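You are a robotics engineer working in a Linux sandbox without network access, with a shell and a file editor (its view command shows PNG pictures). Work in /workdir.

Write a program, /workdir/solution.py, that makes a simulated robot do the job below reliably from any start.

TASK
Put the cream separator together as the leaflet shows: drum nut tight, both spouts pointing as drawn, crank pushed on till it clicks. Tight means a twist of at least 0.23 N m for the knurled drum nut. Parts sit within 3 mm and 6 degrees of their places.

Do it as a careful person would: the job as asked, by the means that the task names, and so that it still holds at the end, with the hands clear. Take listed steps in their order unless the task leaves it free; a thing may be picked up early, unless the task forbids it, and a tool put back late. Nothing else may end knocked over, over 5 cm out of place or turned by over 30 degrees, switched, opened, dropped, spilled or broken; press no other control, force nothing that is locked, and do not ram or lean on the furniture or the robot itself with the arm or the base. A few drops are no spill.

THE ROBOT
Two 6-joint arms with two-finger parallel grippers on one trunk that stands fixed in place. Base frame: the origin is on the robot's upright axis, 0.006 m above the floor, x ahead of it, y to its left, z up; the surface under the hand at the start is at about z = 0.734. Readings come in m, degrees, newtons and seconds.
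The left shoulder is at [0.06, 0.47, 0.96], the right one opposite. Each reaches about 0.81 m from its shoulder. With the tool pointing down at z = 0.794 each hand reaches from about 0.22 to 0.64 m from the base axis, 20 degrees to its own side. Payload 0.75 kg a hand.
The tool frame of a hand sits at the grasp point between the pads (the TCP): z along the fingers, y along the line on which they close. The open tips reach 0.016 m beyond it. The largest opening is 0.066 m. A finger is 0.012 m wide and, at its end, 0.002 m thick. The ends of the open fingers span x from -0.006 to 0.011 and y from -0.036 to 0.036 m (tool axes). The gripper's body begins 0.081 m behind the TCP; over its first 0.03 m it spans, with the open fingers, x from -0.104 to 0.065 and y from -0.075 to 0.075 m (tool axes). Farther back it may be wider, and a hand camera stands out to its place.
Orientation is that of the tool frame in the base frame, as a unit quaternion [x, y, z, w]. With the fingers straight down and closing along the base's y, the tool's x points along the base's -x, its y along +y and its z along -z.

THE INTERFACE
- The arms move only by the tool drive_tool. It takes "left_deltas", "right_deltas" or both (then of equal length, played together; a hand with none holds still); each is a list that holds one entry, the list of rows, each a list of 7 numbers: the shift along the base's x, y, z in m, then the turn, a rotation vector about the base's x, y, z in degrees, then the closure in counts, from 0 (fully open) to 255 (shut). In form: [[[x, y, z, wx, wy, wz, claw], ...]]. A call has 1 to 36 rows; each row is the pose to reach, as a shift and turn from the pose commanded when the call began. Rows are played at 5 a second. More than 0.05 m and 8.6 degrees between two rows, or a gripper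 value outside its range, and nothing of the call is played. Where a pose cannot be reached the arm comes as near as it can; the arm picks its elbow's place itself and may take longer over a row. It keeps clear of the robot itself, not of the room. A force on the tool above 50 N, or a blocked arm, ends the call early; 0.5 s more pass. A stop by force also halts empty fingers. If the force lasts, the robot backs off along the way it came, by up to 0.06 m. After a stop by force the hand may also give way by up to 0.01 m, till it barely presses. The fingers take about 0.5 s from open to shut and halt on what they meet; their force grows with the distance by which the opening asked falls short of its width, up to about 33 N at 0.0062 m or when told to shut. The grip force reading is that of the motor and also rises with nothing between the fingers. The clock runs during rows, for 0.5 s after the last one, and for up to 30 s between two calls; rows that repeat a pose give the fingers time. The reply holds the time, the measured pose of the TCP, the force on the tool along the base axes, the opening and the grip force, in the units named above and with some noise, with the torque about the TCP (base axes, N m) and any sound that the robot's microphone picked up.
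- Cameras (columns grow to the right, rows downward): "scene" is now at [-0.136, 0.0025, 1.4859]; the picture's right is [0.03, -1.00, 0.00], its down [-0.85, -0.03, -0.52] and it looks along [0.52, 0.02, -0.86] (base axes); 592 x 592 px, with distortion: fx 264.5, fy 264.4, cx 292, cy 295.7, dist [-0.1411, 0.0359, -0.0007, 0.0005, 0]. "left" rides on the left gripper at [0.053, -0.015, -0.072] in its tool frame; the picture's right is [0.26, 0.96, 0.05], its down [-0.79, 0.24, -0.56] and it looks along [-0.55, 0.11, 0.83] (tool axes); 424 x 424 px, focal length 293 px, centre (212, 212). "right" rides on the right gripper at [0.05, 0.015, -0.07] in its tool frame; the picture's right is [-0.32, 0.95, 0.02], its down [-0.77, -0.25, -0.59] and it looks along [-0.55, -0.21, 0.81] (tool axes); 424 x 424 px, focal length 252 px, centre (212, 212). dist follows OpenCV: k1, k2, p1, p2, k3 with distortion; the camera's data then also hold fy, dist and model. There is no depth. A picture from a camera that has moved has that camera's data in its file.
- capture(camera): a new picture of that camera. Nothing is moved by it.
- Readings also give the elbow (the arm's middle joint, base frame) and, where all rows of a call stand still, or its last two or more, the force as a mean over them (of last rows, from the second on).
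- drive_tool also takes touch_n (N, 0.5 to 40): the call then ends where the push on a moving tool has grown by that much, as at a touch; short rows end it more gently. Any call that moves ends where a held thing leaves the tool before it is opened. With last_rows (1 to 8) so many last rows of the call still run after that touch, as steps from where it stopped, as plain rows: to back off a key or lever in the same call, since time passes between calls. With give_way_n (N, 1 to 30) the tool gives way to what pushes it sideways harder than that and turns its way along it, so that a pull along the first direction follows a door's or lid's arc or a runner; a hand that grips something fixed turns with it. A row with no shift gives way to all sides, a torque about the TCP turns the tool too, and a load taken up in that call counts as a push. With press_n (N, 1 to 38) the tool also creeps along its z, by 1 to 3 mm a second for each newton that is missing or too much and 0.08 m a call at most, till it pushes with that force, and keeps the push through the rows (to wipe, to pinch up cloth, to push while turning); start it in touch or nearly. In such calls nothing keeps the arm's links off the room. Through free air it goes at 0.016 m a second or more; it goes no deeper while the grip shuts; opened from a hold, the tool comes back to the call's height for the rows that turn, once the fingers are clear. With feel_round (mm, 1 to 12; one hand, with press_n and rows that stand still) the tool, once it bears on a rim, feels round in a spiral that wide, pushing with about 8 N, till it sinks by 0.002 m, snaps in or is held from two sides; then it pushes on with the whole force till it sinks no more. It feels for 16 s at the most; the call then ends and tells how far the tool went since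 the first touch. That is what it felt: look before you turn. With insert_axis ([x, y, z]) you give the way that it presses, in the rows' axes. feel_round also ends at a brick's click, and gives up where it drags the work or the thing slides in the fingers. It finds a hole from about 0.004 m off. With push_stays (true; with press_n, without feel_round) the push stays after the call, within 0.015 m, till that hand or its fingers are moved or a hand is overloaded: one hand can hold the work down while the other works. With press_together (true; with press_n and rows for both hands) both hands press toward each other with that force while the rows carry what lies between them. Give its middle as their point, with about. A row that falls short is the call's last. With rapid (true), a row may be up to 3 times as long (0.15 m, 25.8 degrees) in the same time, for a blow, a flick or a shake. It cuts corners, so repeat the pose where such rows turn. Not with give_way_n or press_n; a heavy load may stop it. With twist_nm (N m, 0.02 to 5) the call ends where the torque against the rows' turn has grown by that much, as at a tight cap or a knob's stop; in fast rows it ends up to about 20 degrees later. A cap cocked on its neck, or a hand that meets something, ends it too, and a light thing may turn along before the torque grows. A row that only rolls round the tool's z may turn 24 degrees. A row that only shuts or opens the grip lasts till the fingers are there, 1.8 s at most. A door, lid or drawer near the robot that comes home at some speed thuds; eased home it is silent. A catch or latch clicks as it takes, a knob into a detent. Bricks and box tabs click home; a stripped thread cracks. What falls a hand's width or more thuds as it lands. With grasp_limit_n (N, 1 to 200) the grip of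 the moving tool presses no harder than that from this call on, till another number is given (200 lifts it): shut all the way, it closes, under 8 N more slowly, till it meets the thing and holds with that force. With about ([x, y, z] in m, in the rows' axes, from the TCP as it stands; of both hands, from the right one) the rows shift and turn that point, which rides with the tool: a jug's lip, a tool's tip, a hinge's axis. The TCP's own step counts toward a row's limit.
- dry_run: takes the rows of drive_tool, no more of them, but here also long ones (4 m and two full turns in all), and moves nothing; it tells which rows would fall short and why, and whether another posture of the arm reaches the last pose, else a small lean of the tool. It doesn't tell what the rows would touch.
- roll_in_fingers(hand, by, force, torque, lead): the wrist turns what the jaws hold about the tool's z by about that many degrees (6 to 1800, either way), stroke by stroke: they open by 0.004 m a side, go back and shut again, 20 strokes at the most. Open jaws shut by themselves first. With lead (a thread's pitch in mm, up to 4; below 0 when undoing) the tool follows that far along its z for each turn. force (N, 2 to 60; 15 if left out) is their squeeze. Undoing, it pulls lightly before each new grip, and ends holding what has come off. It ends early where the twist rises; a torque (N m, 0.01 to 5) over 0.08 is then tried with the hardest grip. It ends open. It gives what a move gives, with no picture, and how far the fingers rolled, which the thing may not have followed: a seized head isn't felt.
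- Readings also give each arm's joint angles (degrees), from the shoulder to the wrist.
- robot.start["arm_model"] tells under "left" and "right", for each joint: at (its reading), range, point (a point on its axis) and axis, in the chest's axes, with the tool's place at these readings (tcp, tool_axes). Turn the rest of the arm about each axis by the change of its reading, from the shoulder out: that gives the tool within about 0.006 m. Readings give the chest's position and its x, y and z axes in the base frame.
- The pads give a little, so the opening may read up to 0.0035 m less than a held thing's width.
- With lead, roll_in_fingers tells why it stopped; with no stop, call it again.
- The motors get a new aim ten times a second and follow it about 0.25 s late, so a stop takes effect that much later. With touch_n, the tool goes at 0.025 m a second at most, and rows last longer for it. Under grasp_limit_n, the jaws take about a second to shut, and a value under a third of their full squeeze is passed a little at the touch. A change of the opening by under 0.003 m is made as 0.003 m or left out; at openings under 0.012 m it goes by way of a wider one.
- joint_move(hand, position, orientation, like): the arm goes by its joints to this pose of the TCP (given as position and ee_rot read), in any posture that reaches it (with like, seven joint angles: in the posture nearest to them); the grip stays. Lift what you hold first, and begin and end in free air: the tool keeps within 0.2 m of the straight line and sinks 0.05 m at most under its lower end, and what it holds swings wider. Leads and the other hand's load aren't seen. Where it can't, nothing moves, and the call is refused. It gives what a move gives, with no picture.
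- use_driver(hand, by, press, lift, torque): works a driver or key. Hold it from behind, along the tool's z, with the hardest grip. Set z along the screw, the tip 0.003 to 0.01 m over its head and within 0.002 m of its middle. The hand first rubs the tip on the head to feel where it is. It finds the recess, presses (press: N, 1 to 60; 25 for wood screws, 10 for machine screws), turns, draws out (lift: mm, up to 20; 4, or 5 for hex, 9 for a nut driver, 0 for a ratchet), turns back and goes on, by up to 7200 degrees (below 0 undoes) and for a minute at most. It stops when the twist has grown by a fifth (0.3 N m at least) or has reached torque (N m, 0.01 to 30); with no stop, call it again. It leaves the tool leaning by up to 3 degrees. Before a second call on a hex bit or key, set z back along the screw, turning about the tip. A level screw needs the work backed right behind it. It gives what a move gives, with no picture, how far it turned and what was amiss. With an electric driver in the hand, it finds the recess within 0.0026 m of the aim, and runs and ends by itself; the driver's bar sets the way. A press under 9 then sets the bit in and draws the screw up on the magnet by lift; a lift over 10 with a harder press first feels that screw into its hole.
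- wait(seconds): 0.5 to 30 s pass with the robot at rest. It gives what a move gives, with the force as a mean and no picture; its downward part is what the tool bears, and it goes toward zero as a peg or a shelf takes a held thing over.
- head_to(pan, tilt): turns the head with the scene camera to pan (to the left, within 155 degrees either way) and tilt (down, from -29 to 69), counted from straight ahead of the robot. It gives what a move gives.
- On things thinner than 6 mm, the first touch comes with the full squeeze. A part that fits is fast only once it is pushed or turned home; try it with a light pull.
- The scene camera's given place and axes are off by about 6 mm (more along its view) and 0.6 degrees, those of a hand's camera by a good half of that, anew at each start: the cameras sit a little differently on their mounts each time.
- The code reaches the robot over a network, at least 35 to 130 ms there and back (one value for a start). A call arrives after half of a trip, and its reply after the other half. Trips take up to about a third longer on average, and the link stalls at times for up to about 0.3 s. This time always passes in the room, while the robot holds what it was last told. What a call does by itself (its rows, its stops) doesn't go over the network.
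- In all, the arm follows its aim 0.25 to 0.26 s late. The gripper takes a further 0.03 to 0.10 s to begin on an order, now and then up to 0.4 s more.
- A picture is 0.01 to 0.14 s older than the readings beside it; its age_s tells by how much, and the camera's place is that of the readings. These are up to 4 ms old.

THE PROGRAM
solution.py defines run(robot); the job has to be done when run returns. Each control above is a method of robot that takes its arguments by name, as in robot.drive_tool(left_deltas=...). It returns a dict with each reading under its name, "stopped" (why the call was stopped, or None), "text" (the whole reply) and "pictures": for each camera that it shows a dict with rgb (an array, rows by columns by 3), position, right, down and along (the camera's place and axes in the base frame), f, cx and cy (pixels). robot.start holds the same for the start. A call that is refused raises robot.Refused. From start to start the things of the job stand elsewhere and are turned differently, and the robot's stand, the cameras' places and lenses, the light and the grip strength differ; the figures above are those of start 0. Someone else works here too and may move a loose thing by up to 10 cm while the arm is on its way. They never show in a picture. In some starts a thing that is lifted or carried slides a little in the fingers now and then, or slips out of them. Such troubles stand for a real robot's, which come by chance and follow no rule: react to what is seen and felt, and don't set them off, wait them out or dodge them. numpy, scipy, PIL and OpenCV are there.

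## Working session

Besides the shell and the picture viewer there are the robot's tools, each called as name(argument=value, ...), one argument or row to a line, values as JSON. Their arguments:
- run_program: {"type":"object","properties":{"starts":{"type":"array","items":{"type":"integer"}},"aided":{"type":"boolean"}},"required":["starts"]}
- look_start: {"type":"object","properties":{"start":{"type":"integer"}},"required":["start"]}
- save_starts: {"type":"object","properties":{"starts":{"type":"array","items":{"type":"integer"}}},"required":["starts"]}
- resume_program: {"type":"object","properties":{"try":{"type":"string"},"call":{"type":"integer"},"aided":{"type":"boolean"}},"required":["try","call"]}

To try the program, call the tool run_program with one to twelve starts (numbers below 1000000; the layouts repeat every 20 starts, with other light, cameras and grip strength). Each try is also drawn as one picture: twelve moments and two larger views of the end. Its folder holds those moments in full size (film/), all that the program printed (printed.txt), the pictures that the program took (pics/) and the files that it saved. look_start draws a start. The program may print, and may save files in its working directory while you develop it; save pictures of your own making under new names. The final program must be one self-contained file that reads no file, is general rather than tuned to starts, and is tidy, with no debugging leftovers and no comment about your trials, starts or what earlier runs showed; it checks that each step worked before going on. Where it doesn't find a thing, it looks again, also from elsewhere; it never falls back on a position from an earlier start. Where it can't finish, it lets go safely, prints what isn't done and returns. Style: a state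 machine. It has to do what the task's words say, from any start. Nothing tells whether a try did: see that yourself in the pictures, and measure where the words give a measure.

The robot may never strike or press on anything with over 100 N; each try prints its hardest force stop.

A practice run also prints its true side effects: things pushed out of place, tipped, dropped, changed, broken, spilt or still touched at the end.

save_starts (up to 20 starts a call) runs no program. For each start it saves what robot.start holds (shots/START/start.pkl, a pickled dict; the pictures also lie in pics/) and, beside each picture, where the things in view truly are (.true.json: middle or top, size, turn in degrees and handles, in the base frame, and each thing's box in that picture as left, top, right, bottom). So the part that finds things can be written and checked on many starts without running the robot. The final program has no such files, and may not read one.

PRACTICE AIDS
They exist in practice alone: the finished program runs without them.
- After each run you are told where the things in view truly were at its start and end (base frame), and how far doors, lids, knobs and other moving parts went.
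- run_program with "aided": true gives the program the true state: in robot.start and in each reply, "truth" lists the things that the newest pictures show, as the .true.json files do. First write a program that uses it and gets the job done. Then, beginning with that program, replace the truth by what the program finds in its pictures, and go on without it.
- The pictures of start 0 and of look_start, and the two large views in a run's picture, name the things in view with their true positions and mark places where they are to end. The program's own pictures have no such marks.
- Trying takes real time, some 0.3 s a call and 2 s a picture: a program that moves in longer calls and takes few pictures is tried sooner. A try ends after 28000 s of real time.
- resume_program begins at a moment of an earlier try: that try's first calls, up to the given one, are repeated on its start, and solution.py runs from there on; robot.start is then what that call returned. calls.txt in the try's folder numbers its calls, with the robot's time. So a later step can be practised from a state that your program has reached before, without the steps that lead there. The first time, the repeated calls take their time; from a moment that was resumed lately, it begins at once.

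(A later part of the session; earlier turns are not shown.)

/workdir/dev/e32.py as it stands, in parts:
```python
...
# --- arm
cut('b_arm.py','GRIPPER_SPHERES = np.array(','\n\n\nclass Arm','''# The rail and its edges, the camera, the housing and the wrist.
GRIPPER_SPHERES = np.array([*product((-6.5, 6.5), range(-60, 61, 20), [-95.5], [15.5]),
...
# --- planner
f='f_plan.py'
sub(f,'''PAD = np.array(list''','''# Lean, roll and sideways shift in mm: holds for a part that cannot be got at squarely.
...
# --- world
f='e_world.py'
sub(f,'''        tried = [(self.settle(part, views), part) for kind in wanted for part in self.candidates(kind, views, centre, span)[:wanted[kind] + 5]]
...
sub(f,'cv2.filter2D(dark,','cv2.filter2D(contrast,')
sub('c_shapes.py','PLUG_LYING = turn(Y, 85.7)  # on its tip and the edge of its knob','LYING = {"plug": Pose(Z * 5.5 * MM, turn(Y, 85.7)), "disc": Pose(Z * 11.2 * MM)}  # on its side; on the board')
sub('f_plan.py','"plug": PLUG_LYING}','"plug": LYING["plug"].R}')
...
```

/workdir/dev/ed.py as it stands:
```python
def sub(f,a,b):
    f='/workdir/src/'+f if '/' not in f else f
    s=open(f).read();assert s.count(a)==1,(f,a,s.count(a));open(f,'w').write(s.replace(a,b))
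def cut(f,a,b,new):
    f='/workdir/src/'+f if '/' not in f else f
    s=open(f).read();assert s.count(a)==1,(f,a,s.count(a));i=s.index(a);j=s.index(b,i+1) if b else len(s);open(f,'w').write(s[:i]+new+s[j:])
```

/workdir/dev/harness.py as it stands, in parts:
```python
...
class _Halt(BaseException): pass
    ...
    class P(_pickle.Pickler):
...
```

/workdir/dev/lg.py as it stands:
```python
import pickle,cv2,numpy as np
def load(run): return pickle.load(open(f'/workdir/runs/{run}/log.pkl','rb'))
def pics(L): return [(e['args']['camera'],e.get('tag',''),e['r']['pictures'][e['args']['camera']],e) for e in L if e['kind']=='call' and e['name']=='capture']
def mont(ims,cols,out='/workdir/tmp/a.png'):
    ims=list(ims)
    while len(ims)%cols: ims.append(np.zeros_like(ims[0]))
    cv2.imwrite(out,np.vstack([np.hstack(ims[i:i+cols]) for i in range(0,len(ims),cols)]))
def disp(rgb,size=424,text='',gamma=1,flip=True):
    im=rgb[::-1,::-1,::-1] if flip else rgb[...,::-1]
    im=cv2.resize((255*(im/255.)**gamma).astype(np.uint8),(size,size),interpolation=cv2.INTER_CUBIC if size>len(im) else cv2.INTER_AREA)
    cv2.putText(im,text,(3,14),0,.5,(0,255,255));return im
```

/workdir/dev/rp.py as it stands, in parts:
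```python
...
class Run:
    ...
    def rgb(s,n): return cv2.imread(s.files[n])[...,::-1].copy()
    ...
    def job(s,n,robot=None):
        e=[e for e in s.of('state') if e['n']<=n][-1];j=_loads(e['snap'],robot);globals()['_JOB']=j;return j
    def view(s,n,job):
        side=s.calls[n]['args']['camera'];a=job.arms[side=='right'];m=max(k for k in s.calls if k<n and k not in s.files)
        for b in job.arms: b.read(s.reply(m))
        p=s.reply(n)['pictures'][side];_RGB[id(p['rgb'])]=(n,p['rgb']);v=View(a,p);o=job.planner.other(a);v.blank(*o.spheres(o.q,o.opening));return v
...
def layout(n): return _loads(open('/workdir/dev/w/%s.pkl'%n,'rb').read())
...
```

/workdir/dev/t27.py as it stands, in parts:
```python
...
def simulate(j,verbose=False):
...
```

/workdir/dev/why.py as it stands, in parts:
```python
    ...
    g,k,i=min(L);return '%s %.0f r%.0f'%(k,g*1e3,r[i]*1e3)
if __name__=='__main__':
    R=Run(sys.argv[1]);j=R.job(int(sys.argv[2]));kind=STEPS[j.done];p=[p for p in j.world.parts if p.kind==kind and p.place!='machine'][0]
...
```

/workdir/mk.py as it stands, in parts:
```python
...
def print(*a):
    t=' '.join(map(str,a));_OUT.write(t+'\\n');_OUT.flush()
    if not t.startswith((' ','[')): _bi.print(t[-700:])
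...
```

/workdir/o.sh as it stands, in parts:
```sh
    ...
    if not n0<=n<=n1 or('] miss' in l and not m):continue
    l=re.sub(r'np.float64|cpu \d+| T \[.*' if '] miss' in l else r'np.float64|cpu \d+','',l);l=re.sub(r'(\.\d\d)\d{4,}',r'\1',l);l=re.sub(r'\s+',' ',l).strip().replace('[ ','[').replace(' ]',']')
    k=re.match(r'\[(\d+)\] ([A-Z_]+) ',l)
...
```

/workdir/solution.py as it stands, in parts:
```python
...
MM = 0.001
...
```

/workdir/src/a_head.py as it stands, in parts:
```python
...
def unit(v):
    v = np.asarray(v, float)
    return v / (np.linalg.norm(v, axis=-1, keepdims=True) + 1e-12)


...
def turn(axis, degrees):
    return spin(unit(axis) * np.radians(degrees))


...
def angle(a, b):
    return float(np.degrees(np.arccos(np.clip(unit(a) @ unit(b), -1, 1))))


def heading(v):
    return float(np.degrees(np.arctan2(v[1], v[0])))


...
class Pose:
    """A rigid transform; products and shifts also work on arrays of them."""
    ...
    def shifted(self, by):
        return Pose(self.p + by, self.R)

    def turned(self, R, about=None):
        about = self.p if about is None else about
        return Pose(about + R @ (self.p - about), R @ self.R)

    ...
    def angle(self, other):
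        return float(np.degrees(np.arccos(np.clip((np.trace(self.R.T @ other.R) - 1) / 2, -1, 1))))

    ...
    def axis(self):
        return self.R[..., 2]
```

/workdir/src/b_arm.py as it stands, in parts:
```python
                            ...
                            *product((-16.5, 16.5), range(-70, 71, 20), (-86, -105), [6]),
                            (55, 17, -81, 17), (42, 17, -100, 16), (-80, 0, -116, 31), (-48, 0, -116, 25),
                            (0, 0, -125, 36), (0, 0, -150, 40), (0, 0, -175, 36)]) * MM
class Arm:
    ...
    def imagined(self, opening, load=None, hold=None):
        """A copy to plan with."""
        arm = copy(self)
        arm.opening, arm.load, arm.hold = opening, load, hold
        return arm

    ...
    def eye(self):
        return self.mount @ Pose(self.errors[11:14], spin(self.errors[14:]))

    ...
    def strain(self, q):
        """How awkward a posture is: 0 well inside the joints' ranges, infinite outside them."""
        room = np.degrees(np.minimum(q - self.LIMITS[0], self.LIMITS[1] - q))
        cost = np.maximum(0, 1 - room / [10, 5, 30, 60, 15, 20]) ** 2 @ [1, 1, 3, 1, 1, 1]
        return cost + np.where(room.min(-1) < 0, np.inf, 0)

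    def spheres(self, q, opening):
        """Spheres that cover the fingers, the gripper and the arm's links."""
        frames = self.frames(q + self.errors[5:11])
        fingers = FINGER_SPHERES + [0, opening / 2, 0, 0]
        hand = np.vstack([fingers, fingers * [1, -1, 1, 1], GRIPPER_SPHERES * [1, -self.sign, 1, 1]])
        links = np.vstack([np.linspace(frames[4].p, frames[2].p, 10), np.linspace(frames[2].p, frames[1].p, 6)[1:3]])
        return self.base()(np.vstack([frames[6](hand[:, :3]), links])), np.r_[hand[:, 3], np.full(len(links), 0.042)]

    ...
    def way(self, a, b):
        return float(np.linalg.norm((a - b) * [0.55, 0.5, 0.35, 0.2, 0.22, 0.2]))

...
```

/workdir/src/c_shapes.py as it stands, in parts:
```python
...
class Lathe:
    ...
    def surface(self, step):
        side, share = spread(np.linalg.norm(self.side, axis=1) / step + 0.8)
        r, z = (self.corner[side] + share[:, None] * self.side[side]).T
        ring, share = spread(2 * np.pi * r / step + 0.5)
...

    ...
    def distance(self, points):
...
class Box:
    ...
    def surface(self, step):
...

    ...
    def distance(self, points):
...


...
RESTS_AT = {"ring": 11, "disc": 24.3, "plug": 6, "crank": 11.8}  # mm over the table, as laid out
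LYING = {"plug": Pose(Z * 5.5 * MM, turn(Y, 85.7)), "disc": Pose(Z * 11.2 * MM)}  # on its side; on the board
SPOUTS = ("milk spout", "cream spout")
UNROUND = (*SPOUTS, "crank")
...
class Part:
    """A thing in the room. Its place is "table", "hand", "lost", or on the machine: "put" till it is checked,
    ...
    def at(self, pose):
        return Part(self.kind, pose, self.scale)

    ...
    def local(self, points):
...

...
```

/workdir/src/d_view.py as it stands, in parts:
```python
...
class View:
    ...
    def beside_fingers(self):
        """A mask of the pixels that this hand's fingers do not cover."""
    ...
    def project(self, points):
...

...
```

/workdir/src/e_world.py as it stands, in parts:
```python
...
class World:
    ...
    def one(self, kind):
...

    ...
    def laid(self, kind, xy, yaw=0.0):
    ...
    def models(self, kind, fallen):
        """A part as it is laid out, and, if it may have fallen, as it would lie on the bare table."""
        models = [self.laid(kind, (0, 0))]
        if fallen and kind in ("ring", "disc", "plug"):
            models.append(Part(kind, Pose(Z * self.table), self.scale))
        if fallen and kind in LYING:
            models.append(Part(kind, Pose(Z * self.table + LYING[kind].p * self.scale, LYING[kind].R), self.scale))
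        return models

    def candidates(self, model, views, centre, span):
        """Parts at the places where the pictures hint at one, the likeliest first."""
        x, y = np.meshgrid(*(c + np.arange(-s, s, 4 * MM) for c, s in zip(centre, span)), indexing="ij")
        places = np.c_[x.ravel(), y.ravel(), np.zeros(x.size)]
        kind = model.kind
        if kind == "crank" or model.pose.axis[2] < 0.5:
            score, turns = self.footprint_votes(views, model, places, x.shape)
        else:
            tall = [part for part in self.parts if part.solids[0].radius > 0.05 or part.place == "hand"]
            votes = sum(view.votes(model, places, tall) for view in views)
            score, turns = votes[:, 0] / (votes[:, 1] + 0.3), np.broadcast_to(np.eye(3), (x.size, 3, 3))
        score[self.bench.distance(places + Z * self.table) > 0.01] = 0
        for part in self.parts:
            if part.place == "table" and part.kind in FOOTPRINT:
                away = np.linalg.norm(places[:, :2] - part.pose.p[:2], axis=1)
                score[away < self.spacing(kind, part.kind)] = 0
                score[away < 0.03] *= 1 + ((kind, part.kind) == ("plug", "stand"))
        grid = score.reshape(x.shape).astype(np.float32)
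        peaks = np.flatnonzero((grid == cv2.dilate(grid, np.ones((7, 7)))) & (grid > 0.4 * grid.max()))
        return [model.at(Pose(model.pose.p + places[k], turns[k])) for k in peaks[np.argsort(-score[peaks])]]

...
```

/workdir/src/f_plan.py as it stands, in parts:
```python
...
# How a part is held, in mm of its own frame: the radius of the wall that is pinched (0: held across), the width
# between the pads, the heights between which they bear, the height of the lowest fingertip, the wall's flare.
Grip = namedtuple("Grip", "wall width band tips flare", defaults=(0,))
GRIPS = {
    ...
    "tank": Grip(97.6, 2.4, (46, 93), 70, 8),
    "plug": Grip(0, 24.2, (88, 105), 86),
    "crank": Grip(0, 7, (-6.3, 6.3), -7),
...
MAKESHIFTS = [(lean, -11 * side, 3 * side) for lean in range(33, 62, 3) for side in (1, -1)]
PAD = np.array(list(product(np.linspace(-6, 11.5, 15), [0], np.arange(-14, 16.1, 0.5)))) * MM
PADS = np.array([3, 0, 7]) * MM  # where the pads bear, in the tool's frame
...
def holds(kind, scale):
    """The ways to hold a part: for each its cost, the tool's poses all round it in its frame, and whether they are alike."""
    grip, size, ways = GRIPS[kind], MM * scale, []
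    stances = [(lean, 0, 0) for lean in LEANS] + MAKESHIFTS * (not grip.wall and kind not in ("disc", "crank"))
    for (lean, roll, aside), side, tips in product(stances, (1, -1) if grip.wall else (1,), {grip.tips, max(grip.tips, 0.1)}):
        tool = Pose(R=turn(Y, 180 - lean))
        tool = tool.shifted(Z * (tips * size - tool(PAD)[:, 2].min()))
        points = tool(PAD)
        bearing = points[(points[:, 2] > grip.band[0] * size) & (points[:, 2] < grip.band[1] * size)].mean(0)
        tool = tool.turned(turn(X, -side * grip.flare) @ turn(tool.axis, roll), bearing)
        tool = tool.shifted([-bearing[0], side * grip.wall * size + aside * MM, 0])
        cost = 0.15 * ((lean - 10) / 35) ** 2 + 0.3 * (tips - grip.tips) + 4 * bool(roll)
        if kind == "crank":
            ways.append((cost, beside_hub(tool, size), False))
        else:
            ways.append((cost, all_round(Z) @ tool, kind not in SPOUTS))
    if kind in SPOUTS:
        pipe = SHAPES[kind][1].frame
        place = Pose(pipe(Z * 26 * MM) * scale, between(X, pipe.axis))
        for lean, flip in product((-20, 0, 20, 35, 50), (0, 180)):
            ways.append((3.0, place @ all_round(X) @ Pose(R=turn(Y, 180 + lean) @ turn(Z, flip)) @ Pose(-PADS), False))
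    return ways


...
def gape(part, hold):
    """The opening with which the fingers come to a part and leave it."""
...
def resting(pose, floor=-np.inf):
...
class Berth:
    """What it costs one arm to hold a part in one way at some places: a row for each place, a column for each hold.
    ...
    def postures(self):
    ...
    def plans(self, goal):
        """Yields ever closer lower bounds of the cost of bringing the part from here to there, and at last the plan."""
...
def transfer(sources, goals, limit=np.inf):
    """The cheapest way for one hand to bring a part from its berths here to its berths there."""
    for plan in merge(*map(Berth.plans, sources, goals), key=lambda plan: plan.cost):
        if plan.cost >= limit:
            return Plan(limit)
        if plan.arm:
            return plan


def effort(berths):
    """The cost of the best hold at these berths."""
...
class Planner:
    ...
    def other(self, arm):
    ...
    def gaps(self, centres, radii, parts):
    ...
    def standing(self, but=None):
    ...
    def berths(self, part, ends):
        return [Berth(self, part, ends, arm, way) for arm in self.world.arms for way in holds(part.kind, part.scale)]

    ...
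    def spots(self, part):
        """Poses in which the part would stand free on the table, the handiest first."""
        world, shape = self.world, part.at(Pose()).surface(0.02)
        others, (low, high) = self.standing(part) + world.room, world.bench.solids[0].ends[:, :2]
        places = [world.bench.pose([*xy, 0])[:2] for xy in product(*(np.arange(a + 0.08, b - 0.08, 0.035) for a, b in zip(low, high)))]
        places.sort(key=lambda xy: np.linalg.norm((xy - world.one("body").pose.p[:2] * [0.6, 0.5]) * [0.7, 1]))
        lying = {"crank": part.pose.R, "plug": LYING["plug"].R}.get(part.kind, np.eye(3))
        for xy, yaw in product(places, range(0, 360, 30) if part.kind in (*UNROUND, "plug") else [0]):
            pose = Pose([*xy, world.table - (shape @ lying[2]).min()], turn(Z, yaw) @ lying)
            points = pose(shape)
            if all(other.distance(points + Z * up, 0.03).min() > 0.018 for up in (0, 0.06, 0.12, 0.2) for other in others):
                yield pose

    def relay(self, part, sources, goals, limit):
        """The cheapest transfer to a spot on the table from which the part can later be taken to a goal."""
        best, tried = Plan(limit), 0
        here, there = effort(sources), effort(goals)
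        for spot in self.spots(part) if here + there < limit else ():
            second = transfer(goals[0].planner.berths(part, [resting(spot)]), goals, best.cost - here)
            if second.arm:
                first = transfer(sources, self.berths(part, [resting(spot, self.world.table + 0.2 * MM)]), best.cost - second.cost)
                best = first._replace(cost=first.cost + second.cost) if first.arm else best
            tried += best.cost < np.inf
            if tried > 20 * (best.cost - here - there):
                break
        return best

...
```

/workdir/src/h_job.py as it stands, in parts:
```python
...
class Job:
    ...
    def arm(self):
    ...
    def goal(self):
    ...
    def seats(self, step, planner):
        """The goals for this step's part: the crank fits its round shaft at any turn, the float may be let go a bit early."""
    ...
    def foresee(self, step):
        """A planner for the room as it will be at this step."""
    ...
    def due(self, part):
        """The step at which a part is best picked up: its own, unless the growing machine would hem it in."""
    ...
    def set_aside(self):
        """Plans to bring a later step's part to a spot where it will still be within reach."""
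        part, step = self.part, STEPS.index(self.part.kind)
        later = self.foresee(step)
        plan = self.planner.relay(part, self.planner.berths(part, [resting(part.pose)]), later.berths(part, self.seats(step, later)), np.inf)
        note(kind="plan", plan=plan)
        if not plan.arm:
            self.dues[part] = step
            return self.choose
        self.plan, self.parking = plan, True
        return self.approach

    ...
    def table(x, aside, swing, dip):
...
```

```bash
cd /workdir/dev && cat > t32.py <<'E'
from why import *
j=layout(16);P=j.planner;p=P.world.one('cover')
L=[]
for b in P.berths(p,[resting(p.pose)]):
    for k in np.flatnonzero(b.arm.strain(b.postures[0,0])<np.inf):
        a=b.arm.imagined(gape(p,b.hold[k]));r=[]
        for q in b.postures[0,:,k]:
            c,ra=a.spheres(q,a.opening);g=P.gaps(c,ra,P.standing());r.append((round(g.min()*1e3,1),round(ra[g.argmin()]*1e3),round(float(a.strain(q)),1)))
        L.append((r,round(b.base_cost,2),round(angle(b.hold[k].axis,-Z))))
for l in sorted(L,key=lambda l:-l[0][0][0])[:6]: print(str(l).replace('np.float64',''))
j=layout(11);p=j.world.one('plug');P=j.foresee(18);g=P.berths(p,j.seats(18,P));print(effort(g),[(b.arm.side,round(angle(b.hold[0].axis,-Z)),round(effort([b]),1)) for b in g if effort([b])<9])
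s=j.planner.berths(p,[resting(p.pose)]);print([(b.arm.side,round(angle(b.hold[0].axis,-Z)),round(effort([b]),1)) for b in s if b.base_cost<3 and effort([b])<9])
for i,spot in zip(range(12),j.planner.spots(p)): print(spot.p*1e3,heading(spot.axis),effort(P.berths(p,[resting(spot)])))
E
timeout 300 python t32.py | sed 's/np.float64//g'
```

```text
([((-0.1), 17, 2.2), ((6.9), 17, 1.9), ((3.8), 17, 0.0), ((12.7), 17, 0.3), ((18.8), 17, 2.2)], 4.21, 51)
([((-0.1), 16, 1.2), ((2.9), 17, 1.1), ((3.0), 17, 0.0), ((8.7), 17, 0.1), ((14.9), 17, 1.3)], 4.24, 54)
([((-2.3), 6, 2.3), ((7.3), 17, 1.5), ((2.2), 10, 0.0), ((15.7), 17, 0.3), ((18.9), 17, 2.0)], 4.27, 57)
([((-2.5), 6, 2.1), ((10.9), 31, 2.2), ((3.8), 6, 0.0), ((4.7), 6, 0.4), ((17.2), 6, 2.0)], 0.37, 45)
([((-2.8), 6, 0.7), ((-0.4), 17, 0.7), ((-1.3), 10, 0.0), ((5.6), 17, 0.0), ((11.5), 17, 0.8)], 4.27, 57)
([((-4.0), 6, 2.5), ((10.7), 17, 2.2), ((4.2), 10, 0.0), ((14.2), 6, 0.4), ((18.3), 17, 2.1)], 0.19, 49)
0.13227185311536893 [('left', 35, (0.8)), ('left', 42, (0.1)), ('left', 49, (0.6)), ('left', 55, (2.7)), ('left', 30, (3.8)), ('left', 45, (0.7)), ('left', 60, (1.3)), ('left', 33, (5.7)), ('left', 33, (5.7)), ('left', 36, (4.9)), ('left', 36, (4.9)), ('left', 39, (4.5)), ('left', 39, (4.5)), ('left', 42, (4.5)), ('left', 42, (4.5)), ('left', 45, (4.5)), ('left', 45, (4.5)), ('left', 48, (4.6)), ('left', 48, (4.9)), ('left', 51, (5.0)), ('left', 51, (5.8)), ('left', 54, (5.9)), ('left', 54, (7.0)), ('left', 57, (7.1))]
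[('left', 35, (4.8)), ('left', 42, (1.7)), ('left', 49, (0.6)), ('left', 55, (0.9)), ('left', 61, (2.6)), ('left', 68, (3.2)), ('left', 45, (1.2)), ('left', 60, (3.5))]
[316.5  62.5 746.1] 0.0 inf
[316.5  62.5 746.1] 119.99999999987998 inf
[316.5  62.5 746.1] 149.99999999985 inf
[316.5  62.5 746.1] 179.99999999981998 inf
[316.5  62.5 746.1] -150.00000000021004 inf
[316.5  62.5 746.1] -120.00000000024006 inf
[314.9  97.5 746.1] 119.99999999987998 inf
[314.9  97.5 746.1] 149.99999999985 inf
[314.9  97.5 746.1] 179.99999999981998 inf
[314.9  97.5 746.1] -150.00000000021004 inf
[314.9  97.5 746.1] -120.00000000024006 inf
[314.9  97.5 746.1] -30.000000000330044 inf
```

```bash
cd /workdir/dev && cat > t30.py <<'E'
from rp import *
ims=[]
for name in('028:100','028:118','028:115','028:117'):
  R=Run(name);j=R.job(9999);opts=[];print([(a.mount.p*1e3) for a in j.arms])
  for n in sorted(R.files)[28:]:
    v=R.view(n,j);o=j.planner.other(v.arm);tool=o.tool();u=v.project(tool(o.mount.p));d=tool.local(v.pose.p)-o.mount.p
    if (abs(u-212)<170).all() and v.pose.local(tool.p)[2]>0 and v.beside_fingers()[tuple(u[::-1].astype(int))] and unit(d)[0]>-.25: opts.append((np.linalg.norm(d),unit(d),v,tool,o))
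  got=[]
  for dist,d,v,tool,o in sorted(opts,key=lambda o:o[0]):
    if any(angle(d,g)<35 for g in got) or len(got)==2: continue
    got.append(d)
    def pr(x): return 423-v.project(tool(np.array(x)*MM))
    im=(255*(v.rgb[::-1,::-1,::-1]/255.)**.5).astype(np.uint8)
    c=pr([45,-15*o.sign,-85]);k=300*dist/v.focal/.12;M=np.array([[k,0,150-k*c[0]],[0,k,150-k*c[1]]]);im=cv2.warpAffine(im,M,(300,300),flags=cv2.INTER_CUBIC)
    for x,y,z,r in (55,17,-81,17),(42,17,-100,16): cv2.circle(im,tuple(map(int,pr((x,-y*o.sign,z))*k+M[:,2])),int(r*MM*v.focal/dist*k),(0,255,0),1,cv2.LINE_AA)
    cv2.circle(im,tuple(map(int,pr(o.eye().p/MM)*k+M[:,2])),2,(0,0,255),-1)
    ims.append(im)
mont(ims,4)
E
python t30.py
```

```text
[array([ 46.1, -13.8, -70.8]), array([ 49.6,  17.9, -70.8])]
[array([ 45.8,  -6.9, -67.7]), array([ 52.1,  16.7, -73.2])]
[array([ 49.4,  -8.8, -72.9]), array([ 54.6,   9.5, -70.4])]
[array([ 44.8, -16.7, -68.5]), array([ 48.9,  15.6, -72.7])]
```

View /workdir/tmp/a.png

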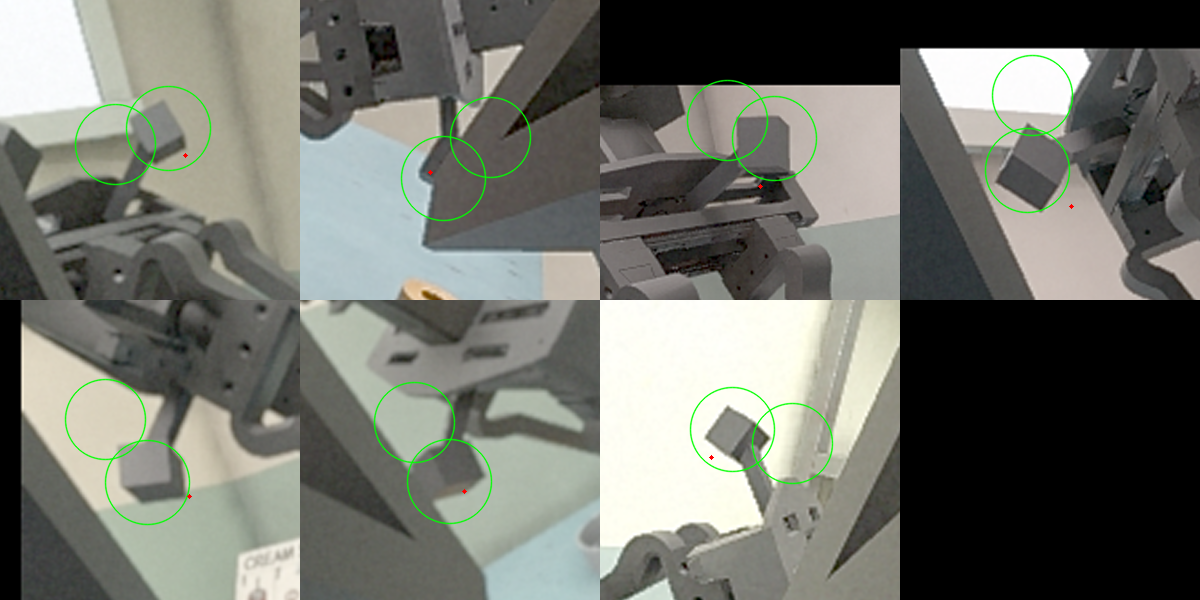

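```bash
cd /workdir/dev && cat > e33.py <<'E'
from ed import *
sub('b_arm.py','(55, 17, -81, 17), (42, 17, -100, 16)','(54, 17, -82, 15.5), (34, 8, -87, 9)')
f='f_plan.py'
sub(f,'''# between the pads, the heights between which they bear, the height of the lowest fingertip, the wall's flare.
Grip = namedtuple("Grip", "wall width band tips flare", defaults=(0,))''','''# between the pads, the heights between which they bear, the height of the lowest fingertip, the wall's flare,
# and how far the tips may reach beyond the part's axis.
Grip = namedtuple("Grip", "wall width band tips flare beyond", defaults=(0, 99))''')
sub(f,'Grip(0, 24.2, (88, 105), 86)','Grip(0, 24.2, (88, 105), 86, beyond=9.5)')
sub(f,'''        tool = tool.turned(turn(X, -side * grip.flare)''','''        bearing[0] += np.sign(lean) * max(0, (np.sign(lean) * (points - bearing)[:, 0]).max() - grip.beyond * size)
        tool = tool.turned(turn(X, -side * grip.flare)''')
sub(f,'+ 4 * bool(roll)','+ MAKESHIFT * bool(roll)')
sub(f,'''PAD = np.array(list''','''MAKESHIFT = 4  # what such a hold costs; it is not steady enough for a close fit
PAD = np.array(list''')
sub(f,'''        return [Berth(self, part, ends, arm, way) for arm in self.world.arms for way in holds(part.kind, part.scale)]''',
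'''        return {(k, arm): Berth(self, part, ends, arm, way) for k, way in enumerate(holds(part.kind, part.scale))
                for arm in self.world.arms if way[0] < MAKESHIFT or not ends[0].entry}''')
sub(f,'merge(*map(Berth.plans, sources, goals), key','merge(*(sources[way].plans(goals[way]) for way in goals), key')
E
python e33.py; timeout 560 python t27.py 13 11 & timeout 560 python t27.py 16 7 10; wait
```

```text
Traceback (most recent call last):
  File "/workdir/dev/t27.py", line 23, in <module>
    out=simulate(j);print(n,'%.0fs'%(time.process_time()-t0),', '.join(out),flush=True)
  File "/workdir/dev/t27.py", line 11, in simulate
    while s.__name__ in('choose','set_aside'): early=s.__name__=='set_aside';s=s()
                                                                               ~^^
  File "/workdir/src/h_job.py", line 265, in choose
    detour = planner.relay(self.part, *berths[self.part], self.plan.cost - 2) if self.plan.cost > 5 else Plan(np.inf)
             ~~~~~~~~~~~~~^^^^^^^^^^^^^^^^^^^^^^^^^^^^^^^^^^^^^^^^^^^^^^^^^^^
  File "/workdir/src/f_plan.py", line 255, in relay
    second = transfer(goals[0].planner.berths(part, [resting(spot)]), goals, best.cost - here)
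                      ~~~~~^^^
KeyError: 0
Traceback (most recent call last):
  File "/workdir/dev/t27.py", line 23, in <module>
    out=simulate(j);print(n,'%.0fs'%(time.process_time()-t0),', '.join(out),flush=True)
  File "/workdir/dev/t27.py", line 11, in simulate
    while s.__name__ in('choose','set_aside'): early=s.__name__=='set_aside';s=s()
                                                                               ~^^
  File "/workdir/src/h_job.py", line 265, in choose
    detour = planner.relay(self.part, *berths[self.part], self.plan.cost - 2) if self.plan.cost > 5 else Plan(np.inf)
             ~~~~~~~~~~~~~^^^^^^^^^^^^^^^^^^^^^^^^^^^^^^^^^^^^^^^^^^^^^^^^^^^
  File "/workdir/src/f_plan.py", line 255, in relay
    second = transfer(goals[0].planner.berths(part, [resting(spot)]), goals, best.cost - here)
                      ~~~~~^^^
KeyError: 0
```

```bash
cd /workdir/dev && cat > e34.py <<'E'
from ed import *
f='f_plan.py'
sub(f,'def relay(self, part, sources, goals, limit):','def relay(self, part, sources, later, goals, limit=np.inf):')
sub(f,'from which the part can later be taken to a goal.','from which the later planner can take the part to a goal.')
sub(f,'goals[0].planner.berths','later.berths')
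f='h_job.py'
sub(f,'''        detour = planner.relay(self.part, *berths[self.part], self.plan.cost - 2) if''','''        sources, goals = berths[self.part]
        detour = planner.relay(self.part, sources, planner, goals, self.plan.cost - 2) if''')
sub(f,'later.berths(part, self.seats(step, later)), np.inf)','later, later.berths(part, self.seats(step, later)))')
E
python e34.py; timeout 560 python t27.py 13 11 & timeout 560 python t27.py 16 7 10; wait
```

```text
16 32s ring 4.0 14s, cover> 18.9m, milk > 1.0
7 43s ring 3.9 13s, cream> 3.3, float 5.0
13 105s ring 7.4 39s, top d> 16.6m 16s, milk > 0.7, tank> 2.6
10 75s ring 3.1 19s, disc 2.2 11s
11 99s ring 2.4 84s, cream> 0.7, tank> 0.2, plug 6.5
```

```bash
cd /workdir/dev && cat > t32.py <<'E'
from why import *
def dump(P,p,B,n=5):
  L=[]
  for b in B.values():
    for k in np.flatnonzero(b.arm.strain(b.postures[0,0])<np.inf):
        a=b.arm.imagined(gape(p,b.hold[k]));r=[]
        for q in b.postures[0,:3,k]:
            c,ra=a.spheres(q,a.opening);g=P.gaps(c,ra,P.standing(p)+[p.at(b.ends[0].pose)]);r.append((round(g.min()*1e3,1),round(ra[g.argmin()]*1e3),round(float(a.strain(q)),1)))
        L.append((r,b.arm.side,round(b.base_cost,2),round(angle(b.hold[k].axis,-Z))))
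  for l in sorted(L,key=lambda l:-l[0][0][0])[:n]: print(str(l).replace('np.float64',''))
if __name__=='__main__':
  j=layout(11);p=j.world.one('plug');P=j.foresee(18);g=P.berths(p,j.seats(18,P));s=j.planner.berths(p,[resting(p.pose)])
  for i,spot in zip(range(8),j.planner.spots(p)):
    B=P.berths(p,[resting(spot)]);print(spot.p*1e3,round(heading(spot.axis)),effort(B),transfer(B,g).cost,transfer(s,j.planner.berths(p,[resting(spot,j.world.table+.2*MM)])).cost)
    if i<2: dump(P,p,B,3)
E
timeout 300 python t32.py | sed 's/np.float64//g'
```

```text
[316.5  62.5 746.1] 0 inf inf inf
([((-28.5), 9, 0.0), ((-43.3), 36, 0.0), ((-34.3), 11, 0.0)], 'left', 0.6, 60)
([((-32.6), 6, 0.0), ((-38.2), 36, 0.0), ((-30.4), 10, 0.0)], 'left', 0.6, 60)
([((-34.0), 36, 0.0), ((-42.6), 40, 0.1), ((-36.7), 42, 0.0)], 'left', 0.6, 60)
[316.5  62.5 746.1] 120 inf inf inf
([((-2.1), 1, 0.9), ((27.0), 1, 0.5), ((38.2), 1, 0.4)], 'left', 0.41, 68)
([((-2.1), 6, 0.5), ((15.8), 31, 0.6), ((5.0), 31, 0.5)], 'left', 4.18, 48)
([((-2.2), 1, 0.6), ((20.5), 31, 0.8), ((11.9), 31, 0.6)], 'left', 4.21, 51)
[316.5  62.5 746.1] 150 inf inf inf
[316.5  62.5 746.1] 180 inf inf inf
[316.5  62.5 746.1] -150 inf inf inf
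[316.5  62.5 746.1] -120 inf inf 6.661044656489895
[314.9  97.5 746.1] 120 inf inf inf
[314.9  97.5 746.1] 150 inf inf inf
```

```bash
cd /workdir/dev && cat > t35.py <<'E'
from t32 import *
j=layout(11);j.dues={};p=j.world.one('plug');print(j.due(p));P=j.foresee(18);g=P.berths(p,j.seats(18,P));s=j.planner.berths(p,[resting(p.pose)])
t=time.time();S=list(j.planner.spots(p));print(len(S),time.time()-t,sorted({tuple((x.p[:2]*10).round().astype(int).tolist()) for x in S}))
for spot in [x for x in S if x.p[1]>.1][::12]:
    B=P.berths(p,[resting(spot)]);print(spot.p*1e3,round(heading(spot.axis)),'%.1f %.1f %.1f'%(effort(B),transfer(B,g).cost,transfer(s,j.planner.berths(p,[resting(spot,j.world.table+.2*MM)])).cost))
E
timeout 300 python t35.py | sed 's/np.float64//g'
```

```text
0
2034 7.538027048110962 [(3, -5), (3, -4), (3, -2), (3, -1), (3, 1), (3, 2), (3, 6), (3, 7), (4, -5), (4, -4), (4, -3), (4, -2), (4, -1), (4, 0), (4, 1), (4, 2), (4, 3), (4, 4), (4, 5), (4, 6), (4, 7), (5, -5), (5, -4), (5, -3), (5, -2), (5, -1), (5, 0), (5, 4), (5, 5), (5, 6), (6, -5), (6, -2), (6, -1), (6, 0), (6, 1), (6, 2), (6, 3), (6, 4), (6, 5), (6, 6), (6, 7), (7, -4), (7, -2), (7, -1), (7, 0), (7, 1), (7, 2), (7, 3), (7, 4), (7, 5), (7, 6), (7, 7), (8, -4), (8, -3), (8, -2), (8, -1), (8, 0), (8, 1), (8, 2), (8, 3), (9, -4), (9, -3), (9, -2), (9, -1), (9, 0), (9, 1), (9, 2), (9, 3)]
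[313.3 132.5 746.1] 150 inf inf inf
[310.1 202.4 746.1] -120 inf inf 7.8
[591.4 180.3 746.1] 30 inf inf inf
[662.9 148.5 746.1] 120 inf inf inf
[697.9 150.1 746.1] 60 inf inf inf
[659.7 218.5 746.1] -120 inf inf inf
[696.3 185.1 746.1] -30 inf inf inf
[658.1 253.4 746.1] 0 inf inf inf
[732.9 151.8 746.1] -90 inf inf inf
[731.3 186.7 746.1] 60 inf inf inf
[769.4 118.4 746.1] -120 inf inf inf
[548.4 353.5 746.1] 150 inf inf 4.4
[729.6 221.7 746.1] 30 inf inf inf
[766.2 188.3 746.1] 120 inf inf inf
[691.5 290.  746.1] -120 inf inf inf
[728.  256.6 746.1] -30 inf inf inf
[654.9 323.4 746.1] 150 inf inf inf
[802.8 155.  746.1] 90 inf inf inf
[440.3 418.6 746.1] 60 inf inf 1.7
[475.3 420.2 746.1] 90 inf inf 2.6
[839.4 121.6 746.1] 30 inf inf inf
[653.3 358.3 746.1] -60 inf inf inf
[837.7 156.6 746.1] 30 inf inf inf
[836.1 191.5 746.1] 30 inf inf inf
[798.  259.9 746.1] -120 inf inf inf
[874.3 123.2 746.1] 150 inf inf inf
[834.5 226.5 746.1] -120 inf inf inf
[872.7 158.2 746.1] 180 inf inf inf
[871.1 193.2 746.1] -90 inf inf inf
[686.6 394.9 746.1] -150 inf inf inf
[437.1 488.5 746.1] -60 inf inf 5.2
[685.  429.9 746.1] -120 inf inf 7.0
[505.4 526.7 746.1] 60 inf inf 3.7
[681.8 499.8 746.1] -90 inf inf inf
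[538.7 563.3 746.1] -120 inf inf 2.6
[573.7 564.9 746.1] -30 inf inf inf
[467.2 595.  746.1] 150 inf inf 1.9
[502.2 596.6 746.1] -120 inf inf 2.9
[290.8 621.9 746.1] 150 inf inf inf
[325.7 623.5 746.1] 120 inf inf inf
[395.7 626.8 746.1] 180 inf inf 5.9
[678.6 569.7 746.1] 180 inf inf 4.0
[607.1 601.5 746.1] 180 inf inf 3.8
[535.5 633.2 746.1] 30 inf inf inf
[324.1 658.5 746.1] 30 inf inf inf
[359.1 660.1 746.1] 180 inf inf inf
[677.  604.7 746.1] 90 inf inf inf
[429.  663.3 746.1] 60 inf inf inf
[605.5 636.4 746.1] -120 inf inf inf
[675.4 639.6 746.1] 90 inf inf inf
[568.9 669.8 746.1] -120 inf inf 1.7
[603.8 671.4 746.1] -30 inf inf inf
[673.8 674.6 746.1] 180 inf inf 2.4
```

```bash
cd /workdir/dev && cat > e35.py <<'E'
from ed import *
f='f_plan.py'
cut(f,'        lying = {"crank"','            points = pose(shape)','''        model = part if part.kind == "crank" and part.place == "table" else world.models(part.kind, True)[-1]
        for xy, yaw in product(places, range(0, 360, 30) if part.kind in (*UNROUND, "plug") else [0]):
            pose = Pose([*xy, model.pose.p[2]], turn(Z, yaw) @ model.pose.R)
''')
f='e_world.py'
cut(f,'        """A part as it is laid out, and, if','    def candidates','''        """A part as it is laid out, and, if it may have been moved, as it lies elsewhere: last on the bare table."""
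        return [self.laid(kind, (0, 0))] + [Part(kind, Pose(Z * self.table + pose.p * self.scale, pose.R), self.scale)
                                            for pose in LIES.get(kind, []) if fallen]

''')
cut('c_shapes.py','LYING = {','\nSPOUTS','''LIES = {"ring": [Pose()], "disc": [Pose(Z * 11.2 * MM), Pose()], "plug": [Pose(), Pose(Z * 5.5 * MM, turn(Y, 85.7))]}  # off their holders''')
E
python e35.py; timeout 560 python t27.py 11
cat > gen.py <<'E'
"""random layouts from the recorded ones: gen.py first last"""
from t27 import *
NS=sorted(int(f[2:-4]) for f in glob.glob('w/*.pkl'))
def make(seed):
    rng=np.random.default_rng(seed);n=rng.choice(NS);j=layout(n);w=j.world;b=w.one('body')
    if not w.one('plug'): w.parts.append(w.laid('plug',w.one('stand').pose.p))
    groups=[['ring','cross'],['carrier'],['top disc'],['cover'],['nut'],['float'],['stand','plug'],['crank']]
    pool=[(g[0],x.one('body').pose.local(x.one(g[0]).pose.p)) for x in (layout(m).world for m in NS) for g in groups]
    placed=[p for p in w.parts if p.kind not in sum(groups,[])]
    for g in groups:
        ps=[w.one(k) for k in g]
        while True:
            k,xy=pool[rng.integers(len(pool))]
            if k!=g[0] and rng.random()>(.04 if g[0] not in('ring','crank') else 0): continue
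            at=b.pose(xy)+rng.normal(size=3)*.02;d=(at-ps[0].pose.p)*[1,1,0];new=[p.at(p.pose.shifted(d).turned(turn(Z,rng.uniform(-30,30)*(p.kind=='crank')))) for p in ps];pts=np.vstack([p.surface(.006) for p in new])
            if min(np.linalg.norm((a.shoulder-at)[:2]) for a in w.arms)<.735 and at[0]>.25 and w.bench.distance(pts*[1,1,0]+Z*w.table).max()<.002 and all(o.distance(pts*[1,1,0]+Z*(w.table+h)).min()>.008 for o in placed+w.room for h in(.005,.03,.055,.09)): break
        for p,q in zip(ps,new): p.pose=q.pose
        placed+=ps
    return n,j
if __name__=='__main__':
  for seed in range(int(sys.argv[1]),int(sys.argv[2])):
    n,j=make(seed);t0=time.process_time();out=simulate(j);print(seed,'(%d) %.0fs'%(n,time.process_time()-t0),', '.join(out),flush=True)
E
(nohup python gen.py 0 25 > /tmp/g0.txt 2>&1 &) ; (nohup python gen.py 25 50 > /tmp/g1.txt 2>&1 &)
```

```text
11 39s plug@0 3.0 23s, cream> 0.8, tank> 0.2
```

```bash
cd /workdir; pgrep -af gen.py; tail -n 60 /tmp/g0.txt | cut -c1-220; echo; tail -n 60 /tmp/g1.txt | cut -c1-220; wc -l src/*
```

```text
    95 src/a_head.py
   295 src/b_arm.py
   224 src/c_shapes.py
   241 src/d_view.py
   347 src/e_world.py
   361 src/f_plan.py
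   533 src/h_job.py
  2096 total
```

```bash
cd /workdir; cat mk.py; cat dev/gen.py
```

```text
#!/usr/bin/env python
"""mk.py [-r RUN CALL [STATE]] [-u 'expr of job,state'] [-x extra.py] : builds a development solution.py"""
import sys,glob,pickle,zlib,base64,argparse
ap=argparse.ArgumentParser();ap.add_argument('-r',nargs='+');ap.add_argument('-u');ap.add_argument('-x');ap.add_argument('-v',action='store_true');a=ap.parse_args()
s=''.join(open(f).read() for f in sorted(glob.glob('/workdir/src/*.py')))+open('/workdir/dev/harness.py').read()
if not a.v: s+='''
import builtins as _bi
_OUT=open('out.txt','w')
def print(*a):
    t=' '.join(map(str,a));_OUT.write(t+'\\n');_OUT.flush()
    if not t.startswith((' ','[')): _bi.print(t[-700:])
'''
if a.x: s+=open(a.x).read()
if a.u: s+='\n_UNTIL = lambda job, state: %s\n'%a.u
if a.r:
    L=pickle.load(open(glob.glob('/workdir/runs/%s/log.pkl'%a.r[0])[0],'rb'));e=[e for e in L if e['kind']=='state' and e['n']==int(a.r[1])][0]
    s+='\n_RESUME = %r\n'%((e['n'],a.r[2] if len(a.r)>2 else e['state'],base64.b64encode(zlib.compress(e['snap']))),);print(e['state'],e['done'])
open('/workdir/solution.py','w').write(s);compile(s,'solution.py','exec')
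"""random layouts from the recorded ones: gen.py first last"""
from t27 import *
NS=sorted(int(f[2:-4]) for f in glob.glob('w/*.pkl'))
def make(seed):
    rng=np.random.default_rng(seed);n=rng.choice(NS);j=layout(n);w=j.world;b=w.one('body')
    if not w.one('plug'): w.parts.append(w.laid('plug',w.one('stand').pose.p))
    groups=[['ring','cross'],['carrier'],['top disc'],['cover'],['nut'],['float'],['stand','plug'],['crank']]
    pool=[(g[0],x.one('body').pose.local(x.one(g[0]).pose.p)) for x in (layout(m).world for m in NS) for g in groups]
    placed=[p for p in w.parts if p.kind not in sum(groups,[])]
    for g in groups:
        ps=[w.one(k) for k in g]
        while True:
            k,xy=pool[rng.integers(len(pool))]
            if k!=g[0] and rng.random()>(.04 if g[0] not in('ring','crank') else 0): continue
            at=b.pose(xy)+rng.normal(size=3)*.02;d=(at-ps[0].pose.p)*[1,1,0];new=[p.at(p.pose.shifted(d).turned(turn(Z,rng.uniform(-30,30)*(p.kind=='crank')))) for p in ps];pts=np.vstack([p.surface(.006) for p in new])
            if min(np.linalg.norm((a.shoulder-at)[:2]) for a in w.arms)<.735 and at[0]>.25 and w.bench.distance(pts*[1,1,0]+Z*w.table).max()<.002 and all(o.distance(pts*[1,1,0]+Z*(w.table+h)).min()>.008 for o in placed+w.room for h in(.005,.03,.055,.09)): break
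        for p,q in zip(ps,new): p.pose=q.pose
        placed+=ps
    return n,j
if __name__=='__main__':
  for seed in range(int(sys.argv[1]),int(sys.argv[2])):
    n,j=make(seed);t0=time.process_time();out=simulate(j);print(seed,'(%d) %.0fs'%(n,time.process_time()-t0),', '.join(out),flush=True)
```

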